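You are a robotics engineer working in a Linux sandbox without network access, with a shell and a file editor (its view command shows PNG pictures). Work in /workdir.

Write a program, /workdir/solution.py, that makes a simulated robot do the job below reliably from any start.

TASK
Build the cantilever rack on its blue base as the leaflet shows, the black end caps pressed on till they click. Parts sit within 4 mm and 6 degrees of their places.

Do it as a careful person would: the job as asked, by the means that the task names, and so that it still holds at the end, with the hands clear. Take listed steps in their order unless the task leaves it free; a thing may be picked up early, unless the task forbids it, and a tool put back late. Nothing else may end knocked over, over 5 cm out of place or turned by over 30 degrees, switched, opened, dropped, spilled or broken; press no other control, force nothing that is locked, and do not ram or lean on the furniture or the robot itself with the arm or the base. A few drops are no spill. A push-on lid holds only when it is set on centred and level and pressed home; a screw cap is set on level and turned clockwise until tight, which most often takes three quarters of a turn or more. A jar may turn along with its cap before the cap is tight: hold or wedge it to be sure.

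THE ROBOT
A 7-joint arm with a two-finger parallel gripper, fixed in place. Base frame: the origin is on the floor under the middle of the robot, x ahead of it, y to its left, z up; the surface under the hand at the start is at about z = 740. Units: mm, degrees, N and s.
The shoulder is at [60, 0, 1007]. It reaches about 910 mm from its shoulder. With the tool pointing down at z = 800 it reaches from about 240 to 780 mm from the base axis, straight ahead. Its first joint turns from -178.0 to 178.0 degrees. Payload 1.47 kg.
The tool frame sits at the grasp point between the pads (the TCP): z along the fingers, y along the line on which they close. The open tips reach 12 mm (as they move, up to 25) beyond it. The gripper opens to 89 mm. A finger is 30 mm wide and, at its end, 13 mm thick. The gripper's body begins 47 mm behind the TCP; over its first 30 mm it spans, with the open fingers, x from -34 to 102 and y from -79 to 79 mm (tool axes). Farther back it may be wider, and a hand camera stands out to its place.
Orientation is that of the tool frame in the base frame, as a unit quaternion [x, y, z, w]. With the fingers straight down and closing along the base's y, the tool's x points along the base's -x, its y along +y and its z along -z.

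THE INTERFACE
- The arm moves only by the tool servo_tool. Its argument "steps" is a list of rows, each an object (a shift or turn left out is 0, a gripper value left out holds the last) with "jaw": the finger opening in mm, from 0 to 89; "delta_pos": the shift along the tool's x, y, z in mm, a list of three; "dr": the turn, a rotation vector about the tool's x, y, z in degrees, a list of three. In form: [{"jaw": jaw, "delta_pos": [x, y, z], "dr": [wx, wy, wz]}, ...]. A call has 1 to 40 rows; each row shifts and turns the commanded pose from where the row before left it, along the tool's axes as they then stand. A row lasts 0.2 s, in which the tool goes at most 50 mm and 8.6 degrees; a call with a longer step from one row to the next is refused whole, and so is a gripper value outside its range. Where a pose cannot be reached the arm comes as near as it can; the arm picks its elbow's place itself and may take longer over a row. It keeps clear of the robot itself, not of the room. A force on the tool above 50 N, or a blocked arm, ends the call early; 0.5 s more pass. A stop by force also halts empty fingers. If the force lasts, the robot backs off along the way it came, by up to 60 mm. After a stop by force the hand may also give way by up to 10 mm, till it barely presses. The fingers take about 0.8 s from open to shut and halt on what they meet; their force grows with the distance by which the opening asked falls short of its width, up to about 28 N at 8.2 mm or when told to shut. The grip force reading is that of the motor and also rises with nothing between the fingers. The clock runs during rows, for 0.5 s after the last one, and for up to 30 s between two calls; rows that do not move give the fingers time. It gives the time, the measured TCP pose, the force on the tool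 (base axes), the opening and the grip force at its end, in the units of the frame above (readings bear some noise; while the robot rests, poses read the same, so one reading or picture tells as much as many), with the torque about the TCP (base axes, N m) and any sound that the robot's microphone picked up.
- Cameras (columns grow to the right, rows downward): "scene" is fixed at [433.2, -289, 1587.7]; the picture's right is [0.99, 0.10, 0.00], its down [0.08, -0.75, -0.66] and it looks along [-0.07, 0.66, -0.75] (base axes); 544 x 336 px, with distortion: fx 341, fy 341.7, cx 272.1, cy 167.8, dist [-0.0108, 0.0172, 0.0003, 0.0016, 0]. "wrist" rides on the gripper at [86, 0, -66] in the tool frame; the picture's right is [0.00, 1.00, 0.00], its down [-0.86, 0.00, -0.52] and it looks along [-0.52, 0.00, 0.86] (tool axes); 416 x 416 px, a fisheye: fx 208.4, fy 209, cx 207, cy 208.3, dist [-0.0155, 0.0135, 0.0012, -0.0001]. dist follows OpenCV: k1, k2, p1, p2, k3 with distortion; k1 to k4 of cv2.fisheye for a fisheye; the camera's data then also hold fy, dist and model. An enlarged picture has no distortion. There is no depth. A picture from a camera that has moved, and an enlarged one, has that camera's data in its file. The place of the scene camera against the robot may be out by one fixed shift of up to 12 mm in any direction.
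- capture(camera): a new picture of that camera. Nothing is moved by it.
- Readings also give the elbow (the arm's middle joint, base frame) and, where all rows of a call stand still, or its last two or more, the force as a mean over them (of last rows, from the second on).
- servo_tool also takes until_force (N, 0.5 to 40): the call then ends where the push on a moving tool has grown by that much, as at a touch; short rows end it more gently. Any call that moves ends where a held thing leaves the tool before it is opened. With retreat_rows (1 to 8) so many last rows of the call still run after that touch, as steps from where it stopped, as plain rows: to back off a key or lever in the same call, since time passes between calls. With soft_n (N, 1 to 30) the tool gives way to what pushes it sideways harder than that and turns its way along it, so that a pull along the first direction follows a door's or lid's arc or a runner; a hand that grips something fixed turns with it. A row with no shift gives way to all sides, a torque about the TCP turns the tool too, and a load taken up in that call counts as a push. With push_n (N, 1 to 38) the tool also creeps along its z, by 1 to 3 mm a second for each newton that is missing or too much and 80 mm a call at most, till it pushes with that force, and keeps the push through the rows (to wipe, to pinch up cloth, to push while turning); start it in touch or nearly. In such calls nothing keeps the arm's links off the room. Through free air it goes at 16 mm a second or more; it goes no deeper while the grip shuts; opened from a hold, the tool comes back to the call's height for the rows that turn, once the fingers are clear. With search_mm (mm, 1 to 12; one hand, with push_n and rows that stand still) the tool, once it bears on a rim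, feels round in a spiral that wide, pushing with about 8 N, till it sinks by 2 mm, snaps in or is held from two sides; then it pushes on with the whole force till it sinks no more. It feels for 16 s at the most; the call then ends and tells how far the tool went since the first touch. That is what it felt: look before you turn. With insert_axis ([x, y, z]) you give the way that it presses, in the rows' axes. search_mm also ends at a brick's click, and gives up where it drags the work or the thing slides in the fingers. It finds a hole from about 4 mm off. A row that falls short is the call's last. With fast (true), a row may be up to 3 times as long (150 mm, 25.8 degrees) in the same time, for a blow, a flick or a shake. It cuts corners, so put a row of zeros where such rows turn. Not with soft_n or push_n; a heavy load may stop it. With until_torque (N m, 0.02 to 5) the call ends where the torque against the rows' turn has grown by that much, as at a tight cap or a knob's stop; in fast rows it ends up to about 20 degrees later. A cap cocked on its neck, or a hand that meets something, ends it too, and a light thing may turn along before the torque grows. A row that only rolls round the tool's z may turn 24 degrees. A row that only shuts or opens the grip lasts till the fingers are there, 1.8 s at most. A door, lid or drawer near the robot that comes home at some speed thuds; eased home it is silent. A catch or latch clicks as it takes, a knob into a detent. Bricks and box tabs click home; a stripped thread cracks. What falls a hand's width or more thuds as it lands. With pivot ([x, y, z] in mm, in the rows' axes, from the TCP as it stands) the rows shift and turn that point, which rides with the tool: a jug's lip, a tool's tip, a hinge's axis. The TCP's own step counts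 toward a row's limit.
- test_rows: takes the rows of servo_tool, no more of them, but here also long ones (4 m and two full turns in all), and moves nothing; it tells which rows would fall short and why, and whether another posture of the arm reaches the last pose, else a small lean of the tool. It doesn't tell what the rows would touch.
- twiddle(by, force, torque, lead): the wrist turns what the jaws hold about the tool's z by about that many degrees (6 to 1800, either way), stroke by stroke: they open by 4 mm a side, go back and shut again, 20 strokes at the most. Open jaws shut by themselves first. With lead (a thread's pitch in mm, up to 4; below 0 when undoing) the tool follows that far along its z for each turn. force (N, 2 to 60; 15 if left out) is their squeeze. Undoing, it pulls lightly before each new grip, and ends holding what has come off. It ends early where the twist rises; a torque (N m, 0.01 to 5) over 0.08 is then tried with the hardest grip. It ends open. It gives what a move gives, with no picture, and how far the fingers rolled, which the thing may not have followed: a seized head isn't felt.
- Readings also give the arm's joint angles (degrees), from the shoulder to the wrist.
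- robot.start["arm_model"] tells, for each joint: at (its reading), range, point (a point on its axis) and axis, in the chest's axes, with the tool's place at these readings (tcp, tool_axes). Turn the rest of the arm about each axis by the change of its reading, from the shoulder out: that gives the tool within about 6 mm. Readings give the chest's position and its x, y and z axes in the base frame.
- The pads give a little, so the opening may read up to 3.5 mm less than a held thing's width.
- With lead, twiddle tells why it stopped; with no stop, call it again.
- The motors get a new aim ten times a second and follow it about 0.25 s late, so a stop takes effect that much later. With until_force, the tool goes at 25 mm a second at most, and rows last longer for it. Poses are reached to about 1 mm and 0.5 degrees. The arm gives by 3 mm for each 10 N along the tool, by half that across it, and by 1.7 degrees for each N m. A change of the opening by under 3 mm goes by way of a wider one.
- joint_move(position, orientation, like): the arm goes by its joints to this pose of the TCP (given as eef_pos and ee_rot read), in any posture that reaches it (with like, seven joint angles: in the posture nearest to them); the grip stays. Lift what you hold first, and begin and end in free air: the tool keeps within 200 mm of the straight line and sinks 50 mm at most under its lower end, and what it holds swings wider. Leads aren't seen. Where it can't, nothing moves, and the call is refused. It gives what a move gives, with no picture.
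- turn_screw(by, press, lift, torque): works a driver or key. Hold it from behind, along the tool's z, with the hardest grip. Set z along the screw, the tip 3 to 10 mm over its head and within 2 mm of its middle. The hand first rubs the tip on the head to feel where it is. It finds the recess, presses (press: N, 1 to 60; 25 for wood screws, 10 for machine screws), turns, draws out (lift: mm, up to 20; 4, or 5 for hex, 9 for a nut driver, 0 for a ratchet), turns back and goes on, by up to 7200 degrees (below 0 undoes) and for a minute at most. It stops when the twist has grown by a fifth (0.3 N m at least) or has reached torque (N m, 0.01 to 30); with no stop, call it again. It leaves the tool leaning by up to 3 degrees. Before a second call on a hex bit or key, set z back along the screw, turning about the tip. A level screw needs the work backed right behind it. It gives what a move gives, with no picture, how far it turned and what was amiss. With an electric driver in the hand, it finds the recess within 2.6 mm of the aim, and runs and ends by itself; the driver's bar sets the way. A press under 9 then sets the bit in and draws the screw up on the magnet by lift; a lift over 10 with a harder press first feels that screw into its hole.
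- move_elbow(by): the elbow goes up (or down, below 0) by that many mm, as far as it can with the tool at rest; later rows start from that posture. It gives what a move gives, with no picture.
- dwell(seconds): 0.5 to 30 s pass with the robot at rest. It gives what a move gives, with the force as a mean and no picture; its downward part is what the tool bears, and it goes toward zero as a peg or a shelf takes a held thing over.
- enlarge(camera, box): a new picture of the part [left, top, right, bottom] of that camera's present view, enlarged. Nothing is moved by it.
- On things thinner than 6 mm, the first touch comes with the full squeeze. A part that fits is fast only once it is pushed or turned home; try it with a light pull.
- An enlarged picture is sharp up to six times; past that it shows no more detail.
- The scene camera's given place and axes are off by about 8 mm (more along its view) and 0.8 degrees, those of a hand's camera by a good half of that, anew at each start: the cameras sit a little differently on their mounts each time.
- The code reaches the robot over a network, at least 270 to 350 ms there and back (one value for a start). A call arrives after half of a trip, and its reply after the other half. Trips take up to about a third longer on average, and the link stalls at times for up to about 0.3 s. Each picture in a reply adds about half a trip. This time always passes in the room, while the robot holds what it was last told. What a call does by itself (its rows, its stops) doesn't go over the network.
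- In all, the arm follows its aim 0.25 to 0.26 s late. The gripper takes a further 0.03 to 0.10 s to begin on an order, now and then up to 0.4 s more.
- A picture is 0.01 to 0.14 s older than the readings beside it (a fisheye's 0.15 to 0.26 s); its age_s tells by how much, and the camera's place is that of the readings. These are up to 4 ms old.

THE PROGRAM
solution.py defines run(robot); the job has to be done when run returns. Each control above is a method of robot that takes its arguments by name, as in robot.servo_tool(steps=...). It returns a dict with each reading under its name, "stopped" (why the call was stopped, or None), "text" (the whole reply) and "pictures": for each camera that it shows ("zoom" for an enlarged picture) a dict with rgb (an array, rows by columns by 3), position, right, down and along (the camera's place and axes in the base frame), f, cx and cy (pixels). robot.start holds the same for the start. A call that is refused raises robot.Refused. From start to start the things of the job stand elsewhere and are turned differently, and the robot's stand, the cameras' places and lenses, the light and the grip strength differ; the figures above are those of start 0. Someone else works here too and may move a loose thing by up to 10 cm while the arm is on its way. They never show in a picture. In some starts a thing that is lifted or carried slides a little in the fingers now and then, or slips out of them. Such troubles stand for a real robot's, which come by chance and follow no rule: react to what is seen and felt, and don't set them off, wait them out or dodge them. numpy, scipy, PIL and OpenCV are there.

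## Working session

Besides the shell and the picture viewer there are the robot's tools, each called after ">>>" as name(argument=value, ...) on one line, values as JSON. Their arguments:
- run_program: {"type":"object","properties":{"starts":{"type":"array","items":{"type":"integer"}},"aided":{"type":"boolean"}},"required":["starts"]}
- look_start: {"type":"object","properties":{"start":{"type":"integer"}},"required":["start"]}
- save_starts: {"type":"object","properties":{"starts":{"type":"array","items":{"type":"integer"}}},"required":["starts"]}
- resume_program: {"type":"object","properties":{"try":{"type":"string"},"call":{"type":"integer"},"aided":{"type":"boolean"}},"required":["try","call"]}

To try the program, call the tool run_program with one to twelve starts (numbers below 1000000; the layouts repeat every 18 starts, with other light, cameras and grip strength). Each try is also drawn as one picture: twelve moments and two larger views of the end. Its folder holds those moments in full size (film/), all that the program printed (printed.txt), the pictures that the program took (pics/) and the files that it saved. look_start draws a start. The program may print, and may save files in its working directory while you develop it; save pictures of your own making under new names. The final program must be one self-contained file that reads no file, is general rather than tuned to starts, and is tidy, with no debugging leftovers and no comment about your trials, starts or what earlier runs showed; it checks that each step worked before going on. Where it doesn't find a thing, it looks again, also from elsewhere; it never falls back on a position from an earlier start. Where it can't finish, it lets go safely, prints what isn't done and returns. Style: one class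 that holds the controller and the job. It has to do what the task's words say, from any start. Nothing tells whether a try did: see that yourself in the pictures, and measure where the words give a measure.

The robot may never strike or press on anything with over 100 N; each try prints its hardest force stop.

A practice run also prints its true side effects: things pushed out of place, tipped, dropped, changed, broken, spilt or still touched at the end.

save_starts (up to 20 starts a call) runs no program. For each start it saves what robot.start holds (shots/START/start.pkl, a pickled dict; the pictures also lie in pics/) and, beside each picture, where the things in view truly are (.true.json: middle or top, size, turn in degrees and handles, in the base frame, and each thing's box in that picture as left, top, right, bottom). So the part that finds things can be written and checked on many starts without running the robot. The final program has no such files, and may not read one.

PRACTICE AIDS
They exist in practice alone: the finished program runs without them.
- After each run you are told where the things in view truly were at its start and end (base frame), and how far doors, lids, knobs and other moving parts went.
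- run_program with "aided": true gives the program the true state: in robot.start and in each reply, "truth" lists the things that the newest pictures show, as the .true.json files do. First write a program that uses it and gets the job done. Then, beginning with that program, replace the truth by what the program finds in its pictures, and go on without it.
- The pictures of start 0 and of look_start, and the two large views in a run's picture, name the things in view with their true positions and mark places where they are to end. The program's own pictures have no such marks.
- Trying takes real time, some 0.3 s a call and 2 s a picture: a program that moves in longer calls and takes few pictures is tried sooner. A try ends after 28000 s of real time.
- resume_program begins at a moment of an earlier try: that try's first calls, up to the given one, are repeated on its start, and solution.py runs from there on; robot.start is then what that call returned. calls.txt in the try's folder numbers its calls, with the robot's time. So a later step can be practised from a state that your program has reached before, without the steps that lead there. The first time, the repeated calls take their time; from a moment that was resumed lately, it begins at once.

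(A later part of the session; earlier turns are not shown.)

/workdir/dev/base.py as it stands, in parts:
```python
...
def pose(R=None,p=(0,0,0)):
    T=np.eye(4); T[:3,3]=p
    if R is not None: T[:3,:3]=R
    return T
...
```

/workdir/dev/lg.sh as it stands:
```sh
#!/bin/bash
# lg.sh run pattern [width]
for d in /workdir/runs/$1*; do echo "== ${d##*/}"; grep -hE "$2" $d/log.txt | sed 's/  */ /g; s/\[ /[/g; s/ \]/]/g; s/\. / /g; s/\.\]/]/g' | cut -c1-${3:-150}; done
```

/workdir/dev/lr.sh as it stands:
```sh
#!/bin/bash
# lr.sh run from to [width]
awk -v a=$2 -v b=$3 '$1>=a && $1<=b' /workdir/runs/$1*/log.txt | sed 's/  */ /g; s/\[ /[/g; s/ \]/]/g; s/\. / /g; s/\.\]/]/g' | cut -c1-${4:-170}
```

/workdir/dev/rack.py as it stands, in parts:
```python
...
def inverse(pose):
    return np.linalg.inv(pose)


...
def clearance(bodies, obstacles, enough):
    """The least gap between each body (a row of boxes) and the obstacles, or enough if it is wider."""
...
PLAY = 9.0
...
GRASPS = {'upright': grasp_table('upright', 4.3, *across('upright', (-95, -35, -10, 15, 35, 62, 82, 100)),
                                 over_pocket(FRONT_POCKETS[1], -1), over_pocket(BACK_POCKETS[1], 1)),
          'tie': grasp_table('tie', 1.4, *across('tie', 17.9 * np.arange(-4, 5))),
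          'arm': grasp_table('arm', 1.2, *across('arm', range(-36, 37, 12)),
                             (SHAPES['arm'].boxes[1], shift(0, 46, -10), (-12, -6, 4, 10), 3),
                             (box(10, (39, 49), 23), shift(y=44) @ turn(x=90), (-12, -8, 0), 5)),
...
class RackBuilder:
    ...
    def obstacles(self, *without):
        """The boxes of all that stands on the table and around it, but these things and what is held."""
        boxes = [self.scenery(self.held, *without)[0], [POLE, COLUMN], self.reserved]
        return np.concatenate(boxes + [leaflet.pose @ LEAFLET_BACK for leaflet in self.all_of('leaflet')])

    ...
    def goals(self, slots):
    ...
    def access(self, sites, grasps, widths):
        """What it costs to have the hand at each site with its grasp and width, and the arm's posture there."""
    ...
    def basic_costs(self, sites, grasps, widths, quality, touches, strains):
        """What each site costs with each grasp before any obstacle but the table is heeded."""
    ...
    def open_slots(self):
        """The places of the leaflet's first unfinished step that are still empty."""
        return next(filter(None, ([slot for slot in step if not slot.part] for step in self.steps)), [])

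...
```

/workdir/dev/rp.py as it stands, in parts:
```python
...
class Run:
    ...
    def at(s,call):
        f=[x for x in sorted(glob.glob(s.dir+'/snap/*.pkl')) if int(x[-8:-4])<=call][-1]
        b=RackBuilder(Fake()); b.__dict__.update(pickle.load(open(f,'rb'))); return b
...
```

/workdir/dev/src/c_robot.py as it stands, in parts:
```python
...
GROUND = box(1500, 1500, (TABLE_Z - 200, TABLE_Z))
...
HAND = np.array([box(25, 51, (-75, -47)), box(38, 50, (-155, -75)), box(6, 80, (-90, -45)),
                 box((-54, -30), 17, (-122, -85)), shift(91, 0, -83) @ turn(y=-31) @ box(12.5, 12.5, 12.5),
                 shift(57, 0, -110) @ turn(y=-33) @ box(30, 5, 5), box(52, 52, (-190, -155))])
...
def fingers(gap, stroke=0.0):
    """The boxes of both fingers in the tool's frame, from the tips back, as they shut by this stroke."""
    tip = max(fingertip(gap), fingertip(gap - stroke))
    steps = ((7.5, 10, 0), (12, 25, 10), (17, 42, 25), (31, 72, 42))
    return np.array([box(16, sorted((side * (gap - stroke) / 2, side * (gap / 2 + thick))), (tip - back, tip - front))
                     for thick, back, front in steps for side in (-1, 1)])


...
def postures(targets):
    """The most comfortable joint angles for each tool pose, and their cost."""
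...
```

View /workdir/runs/028_start211/film.png

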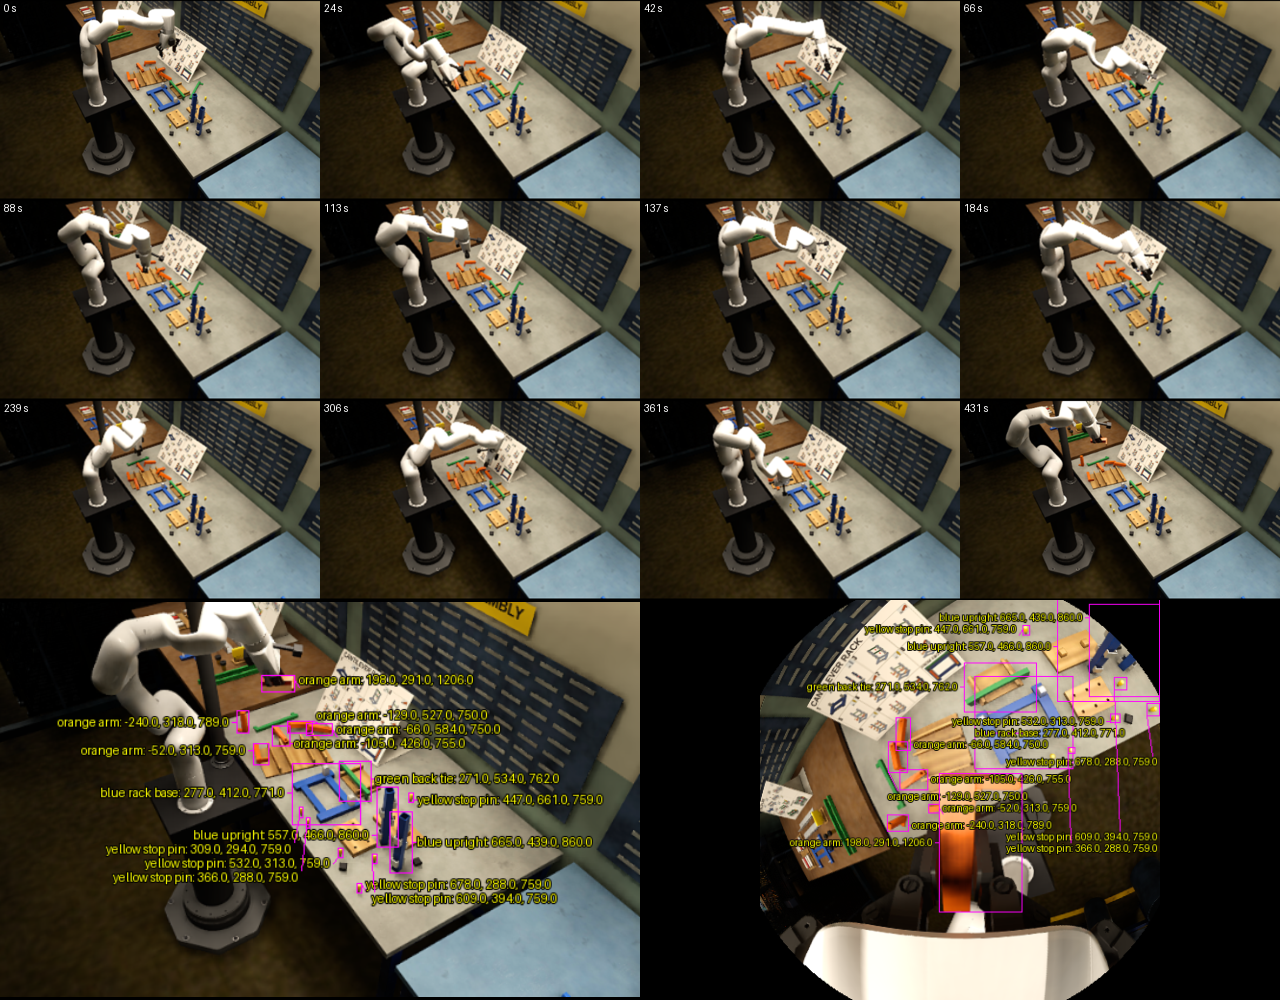

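```bash
cd /workdir/dev; ./lr.sh 028_start202 115 525 150 | grep -vE " (trim|took|holder|confirm|shares) " | head -90
```

```text
118 192s mount [0.6 0.4 4.4 0.4 -0.2 0.2] T[-0.6 0.1 0] tilt 0/0
118 253s stock [] [('cap', array([616., 341., 750]), ''), ('cap', array([414., 471., 750]), '')]
118 259s plan upright 4.9 [516 502 879] [0 17 45] [-0 -0.5 -0.9] [38 35 -0 82 34 58 92] 
134 282s grip upright [-0.7 -0.1 1 -0] 0.50 0.53 0.74 T[-0.2 -0.2 0.8] tilt 0/0 G[7 -0 47]
134 282s plan upright 0.2 [165 459 882] [0 17 45] [0 -0.5 -0.9] [78 32 -0 80 -1 99 -2] 
137 291s grip upright [0.5 -0.2 -1.4 -0.3] 0.31 0.35 0.67 T[-0.1 0.5 -0.5] tilt 0/0 G[7 -1 48]
137 291s bearer base [0.4 -0.2 0 0 -0 0] 0.73 T[-0.2 -0.2 0] tilt 0/0
141 300s in [0.5 0.3 0.4 -0.1 -0.1 0] [0.3 0.3 -2.9] stopped in row 14: 
145 303s seated upright [0.5 -0 0.3 0 0.1 -0.1] 0.84 [0.9] T[0 -0.5 0.3] tilt 0/0
145 303s plan upright 12.9 [682 520 860] [-6 0 111] [0.7 0 -0.7] [40 44 -0 73 -21 20 -153] 
163 325s grip upright [-0.8 -0.1 2.7 -0.1] 0.56 0.67 0.75 T[-0.7 0.2 -0.9] tilt 0/0 G[75 -0 83]
163 326s plan upright 2.3 [343 426 882] [-5 0 111] [0.7 -0 -0.7] [74 3 0 118 -51 65 -70] 
167 333s grip upright [-0.5 -0.3 2.7 -0.2] 0.54 0.62 0.78 T[-0.2 -0.2 -0.4] tilt 0/0 G[75 0 83]
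167 333s bearer base [0.5 -0.1 0 -0 -0 -0] 0.63 T[0.4 -0.4 0.1] tilt 0/0
170 337s in [-0.1 0.8 1.1 -0 0.2 -0.1] [-1.3 -0.2 -2.9] stopped in row 13: 
174 340s seated upright [0.1 0.1 0.1 -0 0.1 0] 0.85 [1] T[1.2 -0.5 0] tilt 0/0
174 344s plan tie 27.7 [281 694 747] [-18 -21 13] [0 1 -0] [71 66 -0 48 -0 66 103] 
189 357s grip tie [-0 -0.1 -0.7 0.2] 0.80 0.82 0.88 T?
189 358s plan down 25.2 [750 372 840] [-19 -21 13] [0 1 0] [23 54 20 91 -142 70 145] 
193 365s grip tie [0.3 -0.3 -0.2 -0] 0.73 0.75 0.85 T?
195 368s down [0.8 0.4 -0.1 0.1 0 0.2] [-0.5 -0.4 0.1]
197 369s plan tie 9.3 [750 372 840] [-36 0 34] [0 0 -1] [9 74 0 49 96 81 -123] 
214 385s grip tie [-0.1 -0.4 -0.9 0.8] 0.68 0.77 0.93 T?
214 386s plan down 23.0 [-222 336 840] [-37 0 34] [0 0 -1] [-145 67 -60 109 -23 79 125] 
222 400s grip tie SLID [-8.4 -0.2 5.6 10.3] 0.11 0.55 0.87 T?
222 401s plan down 22.6 [-222 336 840] [-48 0 37] [0.2 0 -1] [-146 56 -60 112 -24 77 125] 
225 405s grip tie [-0.7 0.1 1.4 -0.2] 0.69 0.71 0.92 T?
227 410s down [-0.1 0 0.5 -0.1 -0.2 0.2] [-0.2 -0.4 0.4]
229 412s plan tie 14.6 [-222 336 840] [-36 0 34] [0 0 -1] [-145 68 -60 108 -22 79 125] 
251 436s grip tie [0.1 -0.3 1.2 1.2] 0.56 0.68 0.73 T?
251 437s plan tie 4.0 [258 462 816] [-35 0 34] [0 0 -1] [71 14 -0 120 0 46 -99] 
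261 454s grip tie SLID [-1.1 -0.4 5.3 4.5] 0.45 0.72 0.92 T?
261 454s plan down 22.6 [-222 336 840] [-38 0 39] [0.1 -0 -1] [-152 28 -40 137 -70 74 155] 
272 470s grip tie SLID [-0.7 0.1 0 3.7] 0.38 0.71 0.91 T?
272 470s plan down 22.7 [-222 336 840] [-40 0 39] [0.1 0 -1] [-146 60 -60 110 -22 77 125] 
275 475s grip tie [0.6 -0 -1.4 0.4] 0.65 0.67 0.91 T?
277 479s down [0.7 -0.5 0.2 0.1 0.3 0] [0.7 -0.5 0.1]
279 480s plan tie 18.6 [-222 336 840] [-36 0 34] [0 0 -1] [-145 68 -60 108 -22 79 125] 
302 504s grip tie [0 -0.1 1.2 0.5] 0.70 0.75 0.79 T?
302 504s plan tie 4.1 [258 462 816] [-36 0 34] [0 0 -1] [71 14 0 120 -1 46 -98] 
311 519s grip tie SLID [-4.1 -0.1 1.8 -0.8] 0.50 0.69 0.81 T?
311 519s plan down 23.1 [-222 336 840] [-40 0 35] [-0 -0 -1] [-145 67 -60 108 -23 80 125] 
320 532s grip tie SLID [-2.5 0.1 0.3 1.5] 0.37 0.66 0.88 T?
320 533s plan down 23.0 [-222 336 840] [-43 0 36] [0 0 -1] [-151 31 -40 136 -71 76 156] 
323 537s grip tie [-0.6 -0.2 1.5 -0.5] 0.70 0.74 0.88 T?
325 540s down [-0.1 -1.5 -0.4 0 0.3 -0.5] [-0.6 -0.6 -0.3]
327 542s plan tie 22.6 [-223 337 840] [-36 0 34] [0 0 -1] [-151 33 -40 136 -70 75 157] 
351 721s grip tie [-0.3 -0.3 0.2 0.5] 0.63 0.68 0.85 T?
351 722s plan down 23.0 [-222 336 840] [-37 0 35] [0 0 -1] [-145 67 -60 109 -23 79 125] 
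354 728s grip tie [-0.2 -0 0.2 0.6] 0.67 0.70 0.78 T?
356 735s down [0.1 -0.6 -0.1 -0 0.3 0.1] [-0.1 0 0]
358 738s plan tie 26.6 [-222 337 840] [-36 0 34] [0 0 -1] [-146 68 -60 108 -22 79 125] 
375 764s plan tie 26.9 [-217 340 839] [-36 0 34] [0 0 -1] [-147 63 -60 110 -22 77 125] 
399 801s grip tie [-0.7 -0.2 1 0.4] 0.66 0.74 0.76 T?
399 801s plan tie 4.2 [258 462 816] [-36 0 35] [0 0 -1] [71 14 0 120 -1 46 -98] 
407 822s grip tie SLID [1.9 -0.3 4.2 5.6] 0.40 0.68 0.79 T?
407 822s plan down 22.6 [-222 336 840] [-35 0 39] [0.1 0 -1] [-152 28 -40 137 -70 73 155] 
416 843s grip tie [-0.4 0 0.1 1.4] 0.62 0.76 0.84 T?
418 850s down [0.3 0.6 -0.1 -0.2 0.1 -0.1] [0.1 0.2 0.8]
420 857s plan tie 26.4 [-221 336 840] [42 0 7] [0.7 0 0.7] [64 53 60 109 -10 71 59] 
438 946s grip tie [1.2 -0.1 -2.6 1.9] 0.69 0.82 0.86 T?
438 946s plan down 21.4 [-222 336 840] [43 0 7] [0.7 -0 0.7] [64 53 60 109 -10 71 60] 
441 958s grip tie [1.5 -0.1 -2.8 2.5] 0.74 0.85 0.88 T?
443 964s down [-0.5 -0.5 -0 -0.2 -0.2 -0.1] [-0.1 -0.7 -0.2]
445 969s plan tie 27.1 [411 665 747] [54 21 13] [-0 -1 0] [61 62 0 55 0 64 -30] 
460 990s grip tie [-1 -0.2 0.8 0.1] 0.69 0.76 0.85 T[-0.7 0.1 -0.7] tilt 90/90 G[54 13 22]
460 991s plan down 23.7 [750 372 840] [54 21 13] [-0 -1 -0] [38 47 -0 91 -132 59 -30] 
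462 995s REFUSED 462 joint_move it found no way there; nothing moved [38 40 0 93 -130 55 -34]
466 1002s grip tie [-0.4 -0.1 0.1 -0.4] 0.66 0.68 0.72 T[-0.4 -0.2 0.6] tilt 90/90 G[54 13 21]
468 1006s down [1.3 0.5 0.6 -0.1 0 0.4] [-0.1 -0.8 -0.5]
470 1009s plan tie 9.3 [749 371 840] [36 0 34] [0 0 -1] [9 73 0 50 96 81 -124] 
487 1031s grip tie [-0.9 -0.2 -0.5 1] 0.71 0.76 0.94 T[-0.6 -0.2 0.6] tilt 90/90 G[-36 -0 33]
487 1031s plan tie 4.1 [258 462 816] [37 -0 34] [-0 -0 -1] [63 16 -0 117 -0 47 73] 
492 1041s grip tie [-0.7 -0.2 -1.7 0.6] 0.72 0.83 0.88 T[0.1 0.1 0.2] tilt 0/0 G[-37 -0 34]
492 1041s bearer upright [0 0 0 -0 0 0] 0.0 T[0.1 -0.5 0] tilt 0/0
492 1041s bearer upright [-0.3 0.5 -0 -0 -0 -0] 0.66 T[0.8 0 -0.1] tilt 0/0
495 1049s in [-0.7 0.2 -0 0 0 -0.1] [0 -0.8 0.3] stopped in row 10: 
499 1054s seated tie [-0.4 0.3 -0 -0.2 -0.3 -0] 0.89 [0.9] T[-0.1 0.7 0.4] tilt 0/0
499 1054s plan tie 5.8 [-222 336 840] [-0 0 34] [0 0 -1] [-130 61 -60 136 -47 50 148] 
517 1080s grip tie [-0.5 -0.6 2.3 -0] 0.55 0.77 0.84 T?
517 1080s plan tie 0.1 [258 462 916] [-1 0 34] [0 0 -1] [67 7 0 111 -1 62 -102] 
522 1093s ODD {'heard': 'thud'}
522 1093s STUCK the tie slipped out of the fingers
523 1094s ODD {'heard': 'thud, thud'}
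```

View /workdir/runs/028_start202/film.png

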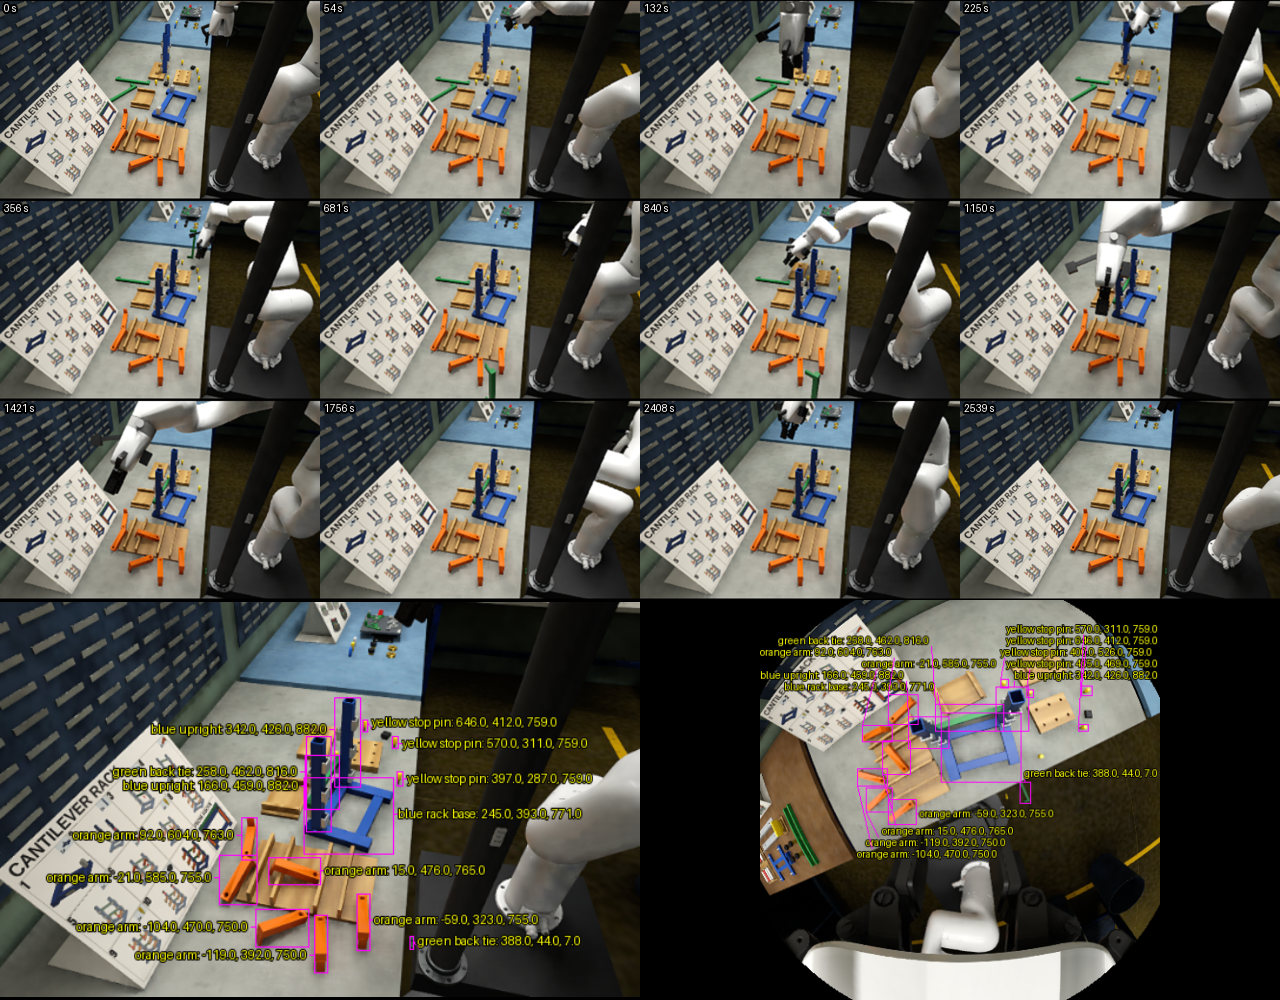

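```bash
cd /workdir/dev; export OMP_NUM_THREADS=1 OPENBLAS_NUM_THREADS=1; cat src/c_robot.py | sed -n 1,128p; cat > t55.py <<'E'
from rp import *
r=Run('028_start202')
for call in (214,261):
    b=r.at(call); slots=b.open_slots(); G=b.goals(slots); kind='tie'
    tool=G[0].pose@inverse(b.grip); solid=np.concatenate([b.obstacles(),[GROUND]])
    print(call,[round(float(clearance((tool@HAND[k:k+1])[None],solid,50)[0]),1) for k in range(len(HAND))], clearance((tool@fingers(b.width+PLAY,PLAY))[None],solid,50), postures(tool[None]))
    print(b.access(G[:1],inverse(b.grip)[None],np.array([b.width])))
T=GRASPS[kind]; basic=b.basic_costs(G,*T)[0]; ok=np.flatnonzero(np.isfinite(basic))
c,j=b.access(G[:1]*len(ok),T[0][ok],T[1][ok]); c+=basic[ok]
print(np.isfinite(c).sum(),len(c))
for k in np.argsort(c)[:60:4]: print(round(c[k],1),T[0][ok[k]][:3,3].round(),T[0][ok[k]][:3,2].round(1),T[0][ok[k]][:3,1].round(1),j[k].round())
E
python3 t55.py; ./lg.sh 027_start184 "plan" 110 | head -14
```

```text
# ---------------------------------------------------------------- the robot

JOINT_POINTS = np.array([[60, 0, 1007], [60, 0, 1007], [60, 0, 1300], [112.5, 0, 1300],
                         [35, 0, 1642.5], [35, 0, 1642.5], [-41, 0, 1739.5]])
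TOOL_AT_ZERO = shift(-41, 0, 1889.25) @ turn(z=180)
JOINT_LOW = np.array([-175, -116, -175, -3, -175, -95, -175.0])
JOINT_HIGH = np.array([175, 118, 175, 171, 175, 178, 175.0])
LINKS = ((2, box((5, 165), 70, (1130, 1355))), (3, box((15, 162), (-120, 0), (1250, 1430))),
         (3, box((-12, 82), 47, (1350, 1530))), (4, box((-8, 78), (-108, 0), (1500, 1686))),
         (4, box((-8, 78), (0, 66), (1580, 1686))), (5, box((-84, 35), 48, (1595, 1712))))
POLE = box((-121, -69), (149, 201), (TABLE_Z, 1900))
COLUMN = box((-5, 125), 65, (TABLE_Z, 1070))
TABLE = box(600, 350, (0, 2 * TABLE_Z))
GROUND = box(1500, 1500, (TABLE_Z - 200, TABLE_Z))
CAMERA = shift(86.4, 0, -66.3) @ turn(y=-31.165) @ turn(z=90)
HAND = np.array([box(25, 51, (-75, -47)), box(38, 50, (-155, -75)), box(6, 80, (-90, -45)),
                 box((-54, -30), 17, (-122, -85)), shift(91, 0, -83) @ turn(y=-31) @ box(12.5, 12.5, 12.5),
                 shift(57, 0, -110) @ turn(y=-33) @ box(30, 5, 5), box(52, 52, (-190, -155))])
WIDE_OPEN = 88.0


def fingertip(gap):
    """How far the fingers reach beyond the tool's origin at this opening."""
    return np.sqrt(55 ** 2 - (gap / 2 - 9) ** 2) - 29.7


def fingers(gap, stroke=0.0):
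    """The boxes of both fingers in the tool's frame, from the tips back, as they shut by this stroke."""
    tip = max(fingertip(gap), fingertip(gap - stroke))
    steps = ((7.5, 10, 0), (12, 25, 10), (17, 42, 25), (31, 72, 42))
    return np.array([box(16, sorted((side * (gap - stroke) / 2, side * (gap / 2 + thick))), (tip - back, tip - front))
                     for thick, back, front in steps for side in (-1, 1)])


def link_poses(joints):
    """For each row of joint angles, how each of the seven links has moved from the zero posture."""
    angles = np.radians(joints)
    steps = np.tile(np.eye(4), (len(joints), 7, 1, 1))
    for k in range(7):
        i, j = (2, 0) if k % 2 else (0, 1)
        steps[:, k, i, i] = steps[:, k, j, j] = np.cos(angles[:, k])
        steps[:, k, j, i] = np.sin(angles[:, k])
        steps[:, k, i, j] = -steps[:, k, j, i]
        steps[:, k, :3, 3] = JOINT_POINTS[k] - steps[:, k, :3, :3] @ JOINT_POINTS[k]
        if k:
            steps[:, k] = steps[:, k - 1] @ steps[:, k]
    return steps


def tool_poses(joints):
    return link_poses(joints)[:, 6] @ TOOL_AT_ZERO


def link_boxes(joints):
    links = link_poses(joints)
    return np.stack([links[:, k] @ bounds for k, bounds in LINKS], axis=1)


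def solve_joints(targets, joints, rounds=14):
    """Joint angles for these tool poses near the given ones, and whether each pose is reached."""
    joints = np.array(joints, float)
    freedom = np.array([1, 1, 0.15, 1, 1, 1, 1])
    for _ in range(rounds):
        links = link_poses(joints)
        tool = links[:, 6] @ TOOL_AT_ZERO
        twist = np.cross(tool[:, :3, :3], targets[:, :3, :3], axis=1).sum(2) / 2
        error = np.c_[targets[:, :3, 3] - tool[:, :3, 3], 200 * twist]
        axes = np.stack([links[:, k, :3, 1 if k % 2 else 2] for k in range(7)], axis=1)
        pivots = np.einsum('nkij,kj->nki', links[:, :, :3, :3], JOINT_POINTS) + links[:, :, :3, 3]
        jacobian = np.concatenate([np.cross(axes, tool[:, None, :3, 3] - pivots), 200 * axes], axis=2)
        jacobian *= freedom[:, None]
        square = np.swapaxes(jacobian, 1, 2) @ jacobian + 30 * np.eye(6)
        step = np.degrees(jacobian @ np.linalg.solve(square, error[..., None]))[..., 0] * freedom
        joints += step * np.minimum(1, 25 / (np.abs(step).max(1, keepdims=True) + 1e-9))
    error = tool_poses(joints) - targets
    joints[:, ::2] = (joints[:, ::2] + 180) % 360 - 180
    return joints, (np.abs(error[:, :3, 3]).max(1) < 0.5) & (np.abs(error[:, :3, :3]).max((1, 2)) < 0.005)


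def first_guess(targets, swing):
    """Rough joint angles for tool poses, with the elbow swung aside."""
    joints = np.zeros((len(targets), 7))
    wrist = targets[:, :3, 3] - 247 * targets[:, :3, 2]
    offset = -76 * unit(np.cross(targets[:, :3, 2], turn(z=90)[:3, :3].dot((wrist - SHOULDER).T).T))
    for _ in range(3):
        centre = wrist - offset
        span = np.clip(np.linalg.norm(centre - SHOULDER, axis=1), 120, 640)
        joints[:, 3] = 180 - np.degrees(np.arccos((297.7 ** 2 + 351.2 ** 2 - span ** 2) / (2 * 297.7 * 351.2))) + 22.9
        joints[:, [0, 1, 4, 5, 6]], joints[:, 2] = 0, swing
        reach = moved(link_poses(joints)[:, 3], JOINT_POINTS[4:5])[:, 0] - SHOULDER
        rise = np.clip((centre[:, 2] - SHOULDER[2]) / np.hypot(reach[:, 0], reach[:, 2]), -1, 1)
        joints[:, 1] = np.degrees(np.arccos(rise) - np.arctan2(reach[:, 0], reach[:, 2]))
        joints[:, 0] = azimuth(centre) - azimuth(moved(link_poses(joints)[:, 3], JOINT_POINTS[4:5])[:, 0])
        r = np.swapaxes(link_poses(joints)[:, 3, :3, :3], 1, 2) @ targets[:, :3, :3] @ TOOL_AT_ZERO[:3, :3].T
        joints[:, 4] = np.degrees(np.arctan2(r[:, 1, 2], r[:, 0, 2]))
        joints[:, 5] = np.degrees(np.arccos(np.clip(r[:, 2, 2], -1, 1)))
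        joints[:, 6] = np.degrees(np.arctan2(r[:, 2, 1], -r[:, 2, 0]))
        offset = -76 * link_poses(joints)[:, 5, :3, 0]
    return joints


def awkwardness(joints):
    """A cost for postures near the joints' limits or near a straight elbow or wrist; infinite too near."""
    spare = np.minimum(joints - JOINT_LOW, JOINT_HIGH - joints).min(1)
    cost = (np.maximum(30 - spare, 0) / 12) ** 2 + (np.maximum(55 - joints[:, 3], 0) / 15) ** 2
    cost += (np.maximum(22 - joints[:, 5], 0) / 12) ** 2 + (joints[:, 2] / 45) ** 2
    cost += (np.maximum(-35 - joints[:, 1], 0) / 15) ** 2 + (joints[:, 4] / 150) ** 2
    return np.where((spare > 7) & (joints[:, 3] > 30) & (joints[:, 5] > 4), cost, np.inf)


def in_reach(targets):
    return np.linalg.norm(targets[:, :3, 3] - 247 * targets[:, :3, 2] - SHOULDER, axis=1) < 725


def postures(targets):
    """The most comfortable joint angles for each tool pose, and their cost."""
    best, cost = np.zeros((len(targets), 7)), np.full(len(targets), np.inf)
    for swing in (0, 20, -20, 40, -40, 60, -60):
        todo = np.flatnonzero(in_reach(targets) & (cost > 0.5 + (swing / 45) ** 2))
        if len(todo):
            joints, reached = solve_joints(targets[todo], first_guess(targets[todo], swing), 10)
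            price = np.where(reached, awkwardness(joints), np.inf)
            price += np.maximum(45 - clearance(link_boxes(joints), POLE[None], 45), 0) / 5
            better = price < cost[todo]
            best[todo[better]], cost[todo[better]] = joints[better], price[better]
    return best, cost

214 [15.4, 1.8, 34.3, 50.0, 8.5, 3.1, 2.7] [24.58] (array([[ 71.04,  13.63,   0.  , 120.45,  -0.57,  45.84, -97.95]]), array([0.]))
(array([inf]), array([[0., 0., 0., 0., 0., 0., 0.]]))
261 [8.2, -10.7, 26.0, 50.0, 15.7, 3.2, 3.9] [19.48] (array([[ 72.7 ,  12.88,   0.  , 120.62,  -6.32,  46.25, -92.48]]), array([0.]))
(array([inf]), array([[0., 0., 0., 0., 0., 0., 0.]]))
4 832
5.2 [-36.   0.  34.] [ 0.  0. -1.] [0. 1. 0.] [ 71.  14.  -0. 120.   0.  46. -99.]
inf [-12.  22.  13.] [ 0.9 -0.5  0. ] [-0.  0.  1.] [0. 0. 0. 0. 0. 0. 0.]
inf [-82.  17.  13.] [ 1.  -0.3  0. ] [-0.  0.  1.] [0. 0. 0. 0. 0. 0. 0.]
inf [-84.  22.  13.] [ 0.9 -0.5  0. ] [-0.  0.  1.] [0. 0. 0. 0. 0. 0. 0.]
inf [-48.  22.  13.] [ 0.9 -0.5  0. ] [-0.  0.  1.] [0. 0. 0. 0. 0. 0. 0.]
inf [-11.   6.  13.] [ 0.7 -0.7  0. ] [-0.  0.  1.] [0. 0. 0. 0. 0. 0. 0.]
inf [25.  6. 13.] [ 0.7 -0.7  0. ] [-0.  0.  1.] [0. 0. 0. 0. 0. 0. 0.]
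inf [-47.   6.  13.] [ 0.7 -0.7  0. ] [-0.  0.  1.] [0. 0. 0. 0. 0. 0. 0.]
inf [-29.   6.  13.] [ 0.7 -0.7  0. ] [-0.  0.  1.] [0. 0. 0. 0. 0. 0. 0.]
inf [-66.   0.  17.] [ 0.9  0.  -0.5] [0. 1. 0.] [0. 0. 0. 0. 0. 0. 0.]
inf [-48.   0.  35.] [ 0.9  0.  -0.5] [ 0. -1.  0.] [0. 0. 0. 0. 0. 0. 0.]
inf [-101.    0.   17.] [ 0.9  0.  -0.5] [0. 1. 0.] [0. 0. 0. 0. 0. 0. 0.]
inf [-84.   0.  17.] [ 0.9  0.  -0.5] [0. 1. 0.] [0. 0. 0. 0. 0. 0. 0.]
inf [-82.   0.  15.] [ 1.   0.  -0.3] [0. 1. 0.] [0. 0. 0. 0. 0. 0. 0.]
inf [-64.   0.  15.] [ 1.   0.  -0.3] [0. 1. 0.] [0. 0. 0. 0. 0. 0. 0.]
== 027_start184
114 178s plan tie 6.8 [282 694 749] [-4 -24 13] [0.3 1 -0] [68 68 0 44 16 69 93] 
140 218s plan upright 4.9 [516 502 880] [0 17 45] [-0 -0.5 -0.9] [38 35 -0 81 34 58 93] 
157 235s plan upright 0.3 [165 460 882] [0 17 45] [0 -0.5 -0.9] [78 32 -0 79 -1 99 -2] 
167 264s plan upright 12.9 [683 521 860] [-6 0 111] [0.7 0 -0.7] [40 44 -0 73 -20 20 -154] 
182 278s plan upright 2.1 [342 427 882] [-6 0 111] [0.7 -0 -0.7] [74 3 0 118 -50 65 -71] 
193 293s plan tie 27.5 [271 732 748] [-22 -24 13] [0.3 1 -0] [75 58 -0 67 -0 41 1] 
209 308s plan down 24.5 [756 390 840] [-22 -24 13] [0.3 1 -0] [36 49 -0 85 -120 43 -40] 
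219 320s plan tie 10.2 [757 389 840] [-36 0 34] [0 0 -1] [10 80 -0 38 95 81 -118] 
236 334s plan tie 3.7 [258 463 817] [-35 0 34] [-0 -0 -1] [71 14 -0 120 0 46 -99] 
247 349s plan tie 23.3 [412 666 748] [54 21 13] [-0 -1 0] [61 62 0 54 0 64 -29] 
255 357s plan tie 24.5 [411 666 747] [54 25 13] [-0 -1 0] [61 60 -0 57 -1 62 -28] 
269 371s plan down 20.1 [756 390 840] [53 25 13] [0 -1 -0] [39 49 -0 88 -132 59 -30] 
279 382s plan tie 4.8 [756 391 840] [4 0 37] [-0.3 0 -1] [4 76 20 43 63 66 67] 
```

```bash
cd /workdir/dev; export OMP_NUM_THREADS=1 OPENBLAS_NUM_THREADS=1; cat t_plan.py; grep -n "postures(\|azimuth(self.table" src/*.py | cut -c1-170; (time LIM=30 timeout 560 python3 t_plan.py 45 49 58 > /tmp/plan_old.txt) 2>&1 | grep real; cut -c1-200 /tmp/plan_old.txt | tail -30
```

```text
from gt import *
import os
class Sim(RackBuilder):
    def take(s,m):
        if m.width<0:
            t=m.site.thing; s.out.append('PUSH %s %s by %s [%.0f] %s'%(t.kind,t.pose[:2,3].round(),m.site.way[1][:2].round(),m.cost,desc(m))); t.pose=s.lowered(t.kind,shift(*m.site.way[1])@t.pose,t); s.pushes+=1; t.judged=t.stays=False; s.errands=[e for e in s.errands if e is not t]; return
        s.held=m.site.thing; s.grip=inverse(m.grasp); s.width=m.width; s.held.pose=m.site.pose
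        s.out.append('%s%s%s[%.0f] %s'%('*' if s.held in s.errands else '',s.held.kind[:3],' ASKEW' if m.site.askew else '',m.cost,desc(m)))
    def set_down(s,m):
        t=s.held; s.held=None; t.pose=m.site.pose; t.stays=True; s.errands=[e for e in s.errands if e is not t]; s.out[-1]+=' %s%s |'%(desc(m),' DROP'*int(m.site.cost>=DROP)); s.n+=1
    def fit_in(s,m):
        t=s.held; s.held=None; t.slot=m.site.slot; t.slot.part=t; t.pose=seat_of(t.slot); s.out[-1]+=' '+desc(m)
    def inspect(s,*a): return True
    def look_everywhere(s): 1/0
    def shove(s,thing,move):
        s.out.append('NUDGE %s %s'%(thing.kind,(move.pose-thing.pose)[:2,3].round())); thing.pose=move.pose; thing.tries+=1
def tabled(s,cls=Sim):
    b=cls(Fake()); th,b.mount,_=pickle.load(open(f'/workdir/dev/gt/{s}.pkl','rb'))
    b.table=pickle.load(open(f'/workdir/dev/gt/table{s}.pkl','rb')); b.reserved=np.zeros((0,4,4))
    for k,p in th:
        if k=='cap': p=levelled(p)@shift(z=9.5)
        b.add(k,p)
    B=b.all_of('base')[0]; B.slot=b.steps[0][0]; B.slot.part=B; b.out=[]; b.n=0; b.surveys=9
    return b
def desc(m):
    T=m.site.pose@m.grasp
    return '%d°'%np.degrees(np.arccos(-T[2,2]))
def sim(s):
    b=tabled(s); t0=time.time(); rack.LOG=lambda *a:0; b.t0=t0; adv=b.advance; b.advance=lambda:time.time()-t0<400 and adv(); b.build(); pickle.dump({k:v for k,v in b.__dict__.items() if k not in ('robot','advance')},open(f'/tmp/end{s%18}.pkl','wb')); left=b.open_slots()
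    print('L%d %.0fs regrasps %d '%(s%18,time.time()-t0,b.n),'; '.join(o for o in b.out if VERB or 'PUSH' in o or 'ASKEW' in o or o[0]=='*' or float(o.split('[')[1].split(']')[0])>LIM),
          'FAIL %s %s'%(left[0].kind,[t.pose[:3,3].astype(int).tolist() for t in b.loose(left[0].kind)]) if left else '',flush=True)
VERB=os.environ.get('V'); LIM=float(os.environ.get('LIM',22))
if __name__=='__main__':
    from multiprocessing import Pool
    with Pool(int(os.environ.get('J',2))) as p: p.map(sim,list(map(int,sys.argv[1:])),1)
src/c_robot.py:116:def postures(targets):
src/g_see.py:141:        heights, heading = CELL * np.arange(46), azimuth(self.table.top[:3, 3]) - 90
src/h_move.py:232:        joints, cost = postures(np.array(poses))
src/i_plan.py:121:        joints[todo], price = postures(tools[todo])
src/i_plan.py:239:        return turns[good[np.isfinite(postures(tools[good])[1])]]
src/i_plan.py:269:            parents = np.repeat(parents[np.isfinite(postures(parents)[1])][:150], 20, axis=0) @ shift(z=fingertip(0))
src/k_job.py:117:        self.take_stock(self.survey(self.overview(*azimuth(self.table.top[:3, 3]) + np.array([-22, 22])), True))
src/k_job.py:147:        way = np.sign(azimuth(self.table.top[:3, 3]) - self.joints[0] + 0.01)
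src/k_job.py:177:        wide += self.overview(*azimuth(self.table.top[:3, 3]) + np.array([-22, 22]))
real	0m40.396s
L13 20s regrasps 5  *tie[4] 0° 0° | 
L9 23s regrasps 6   
L4 19s regrasps 5   
```

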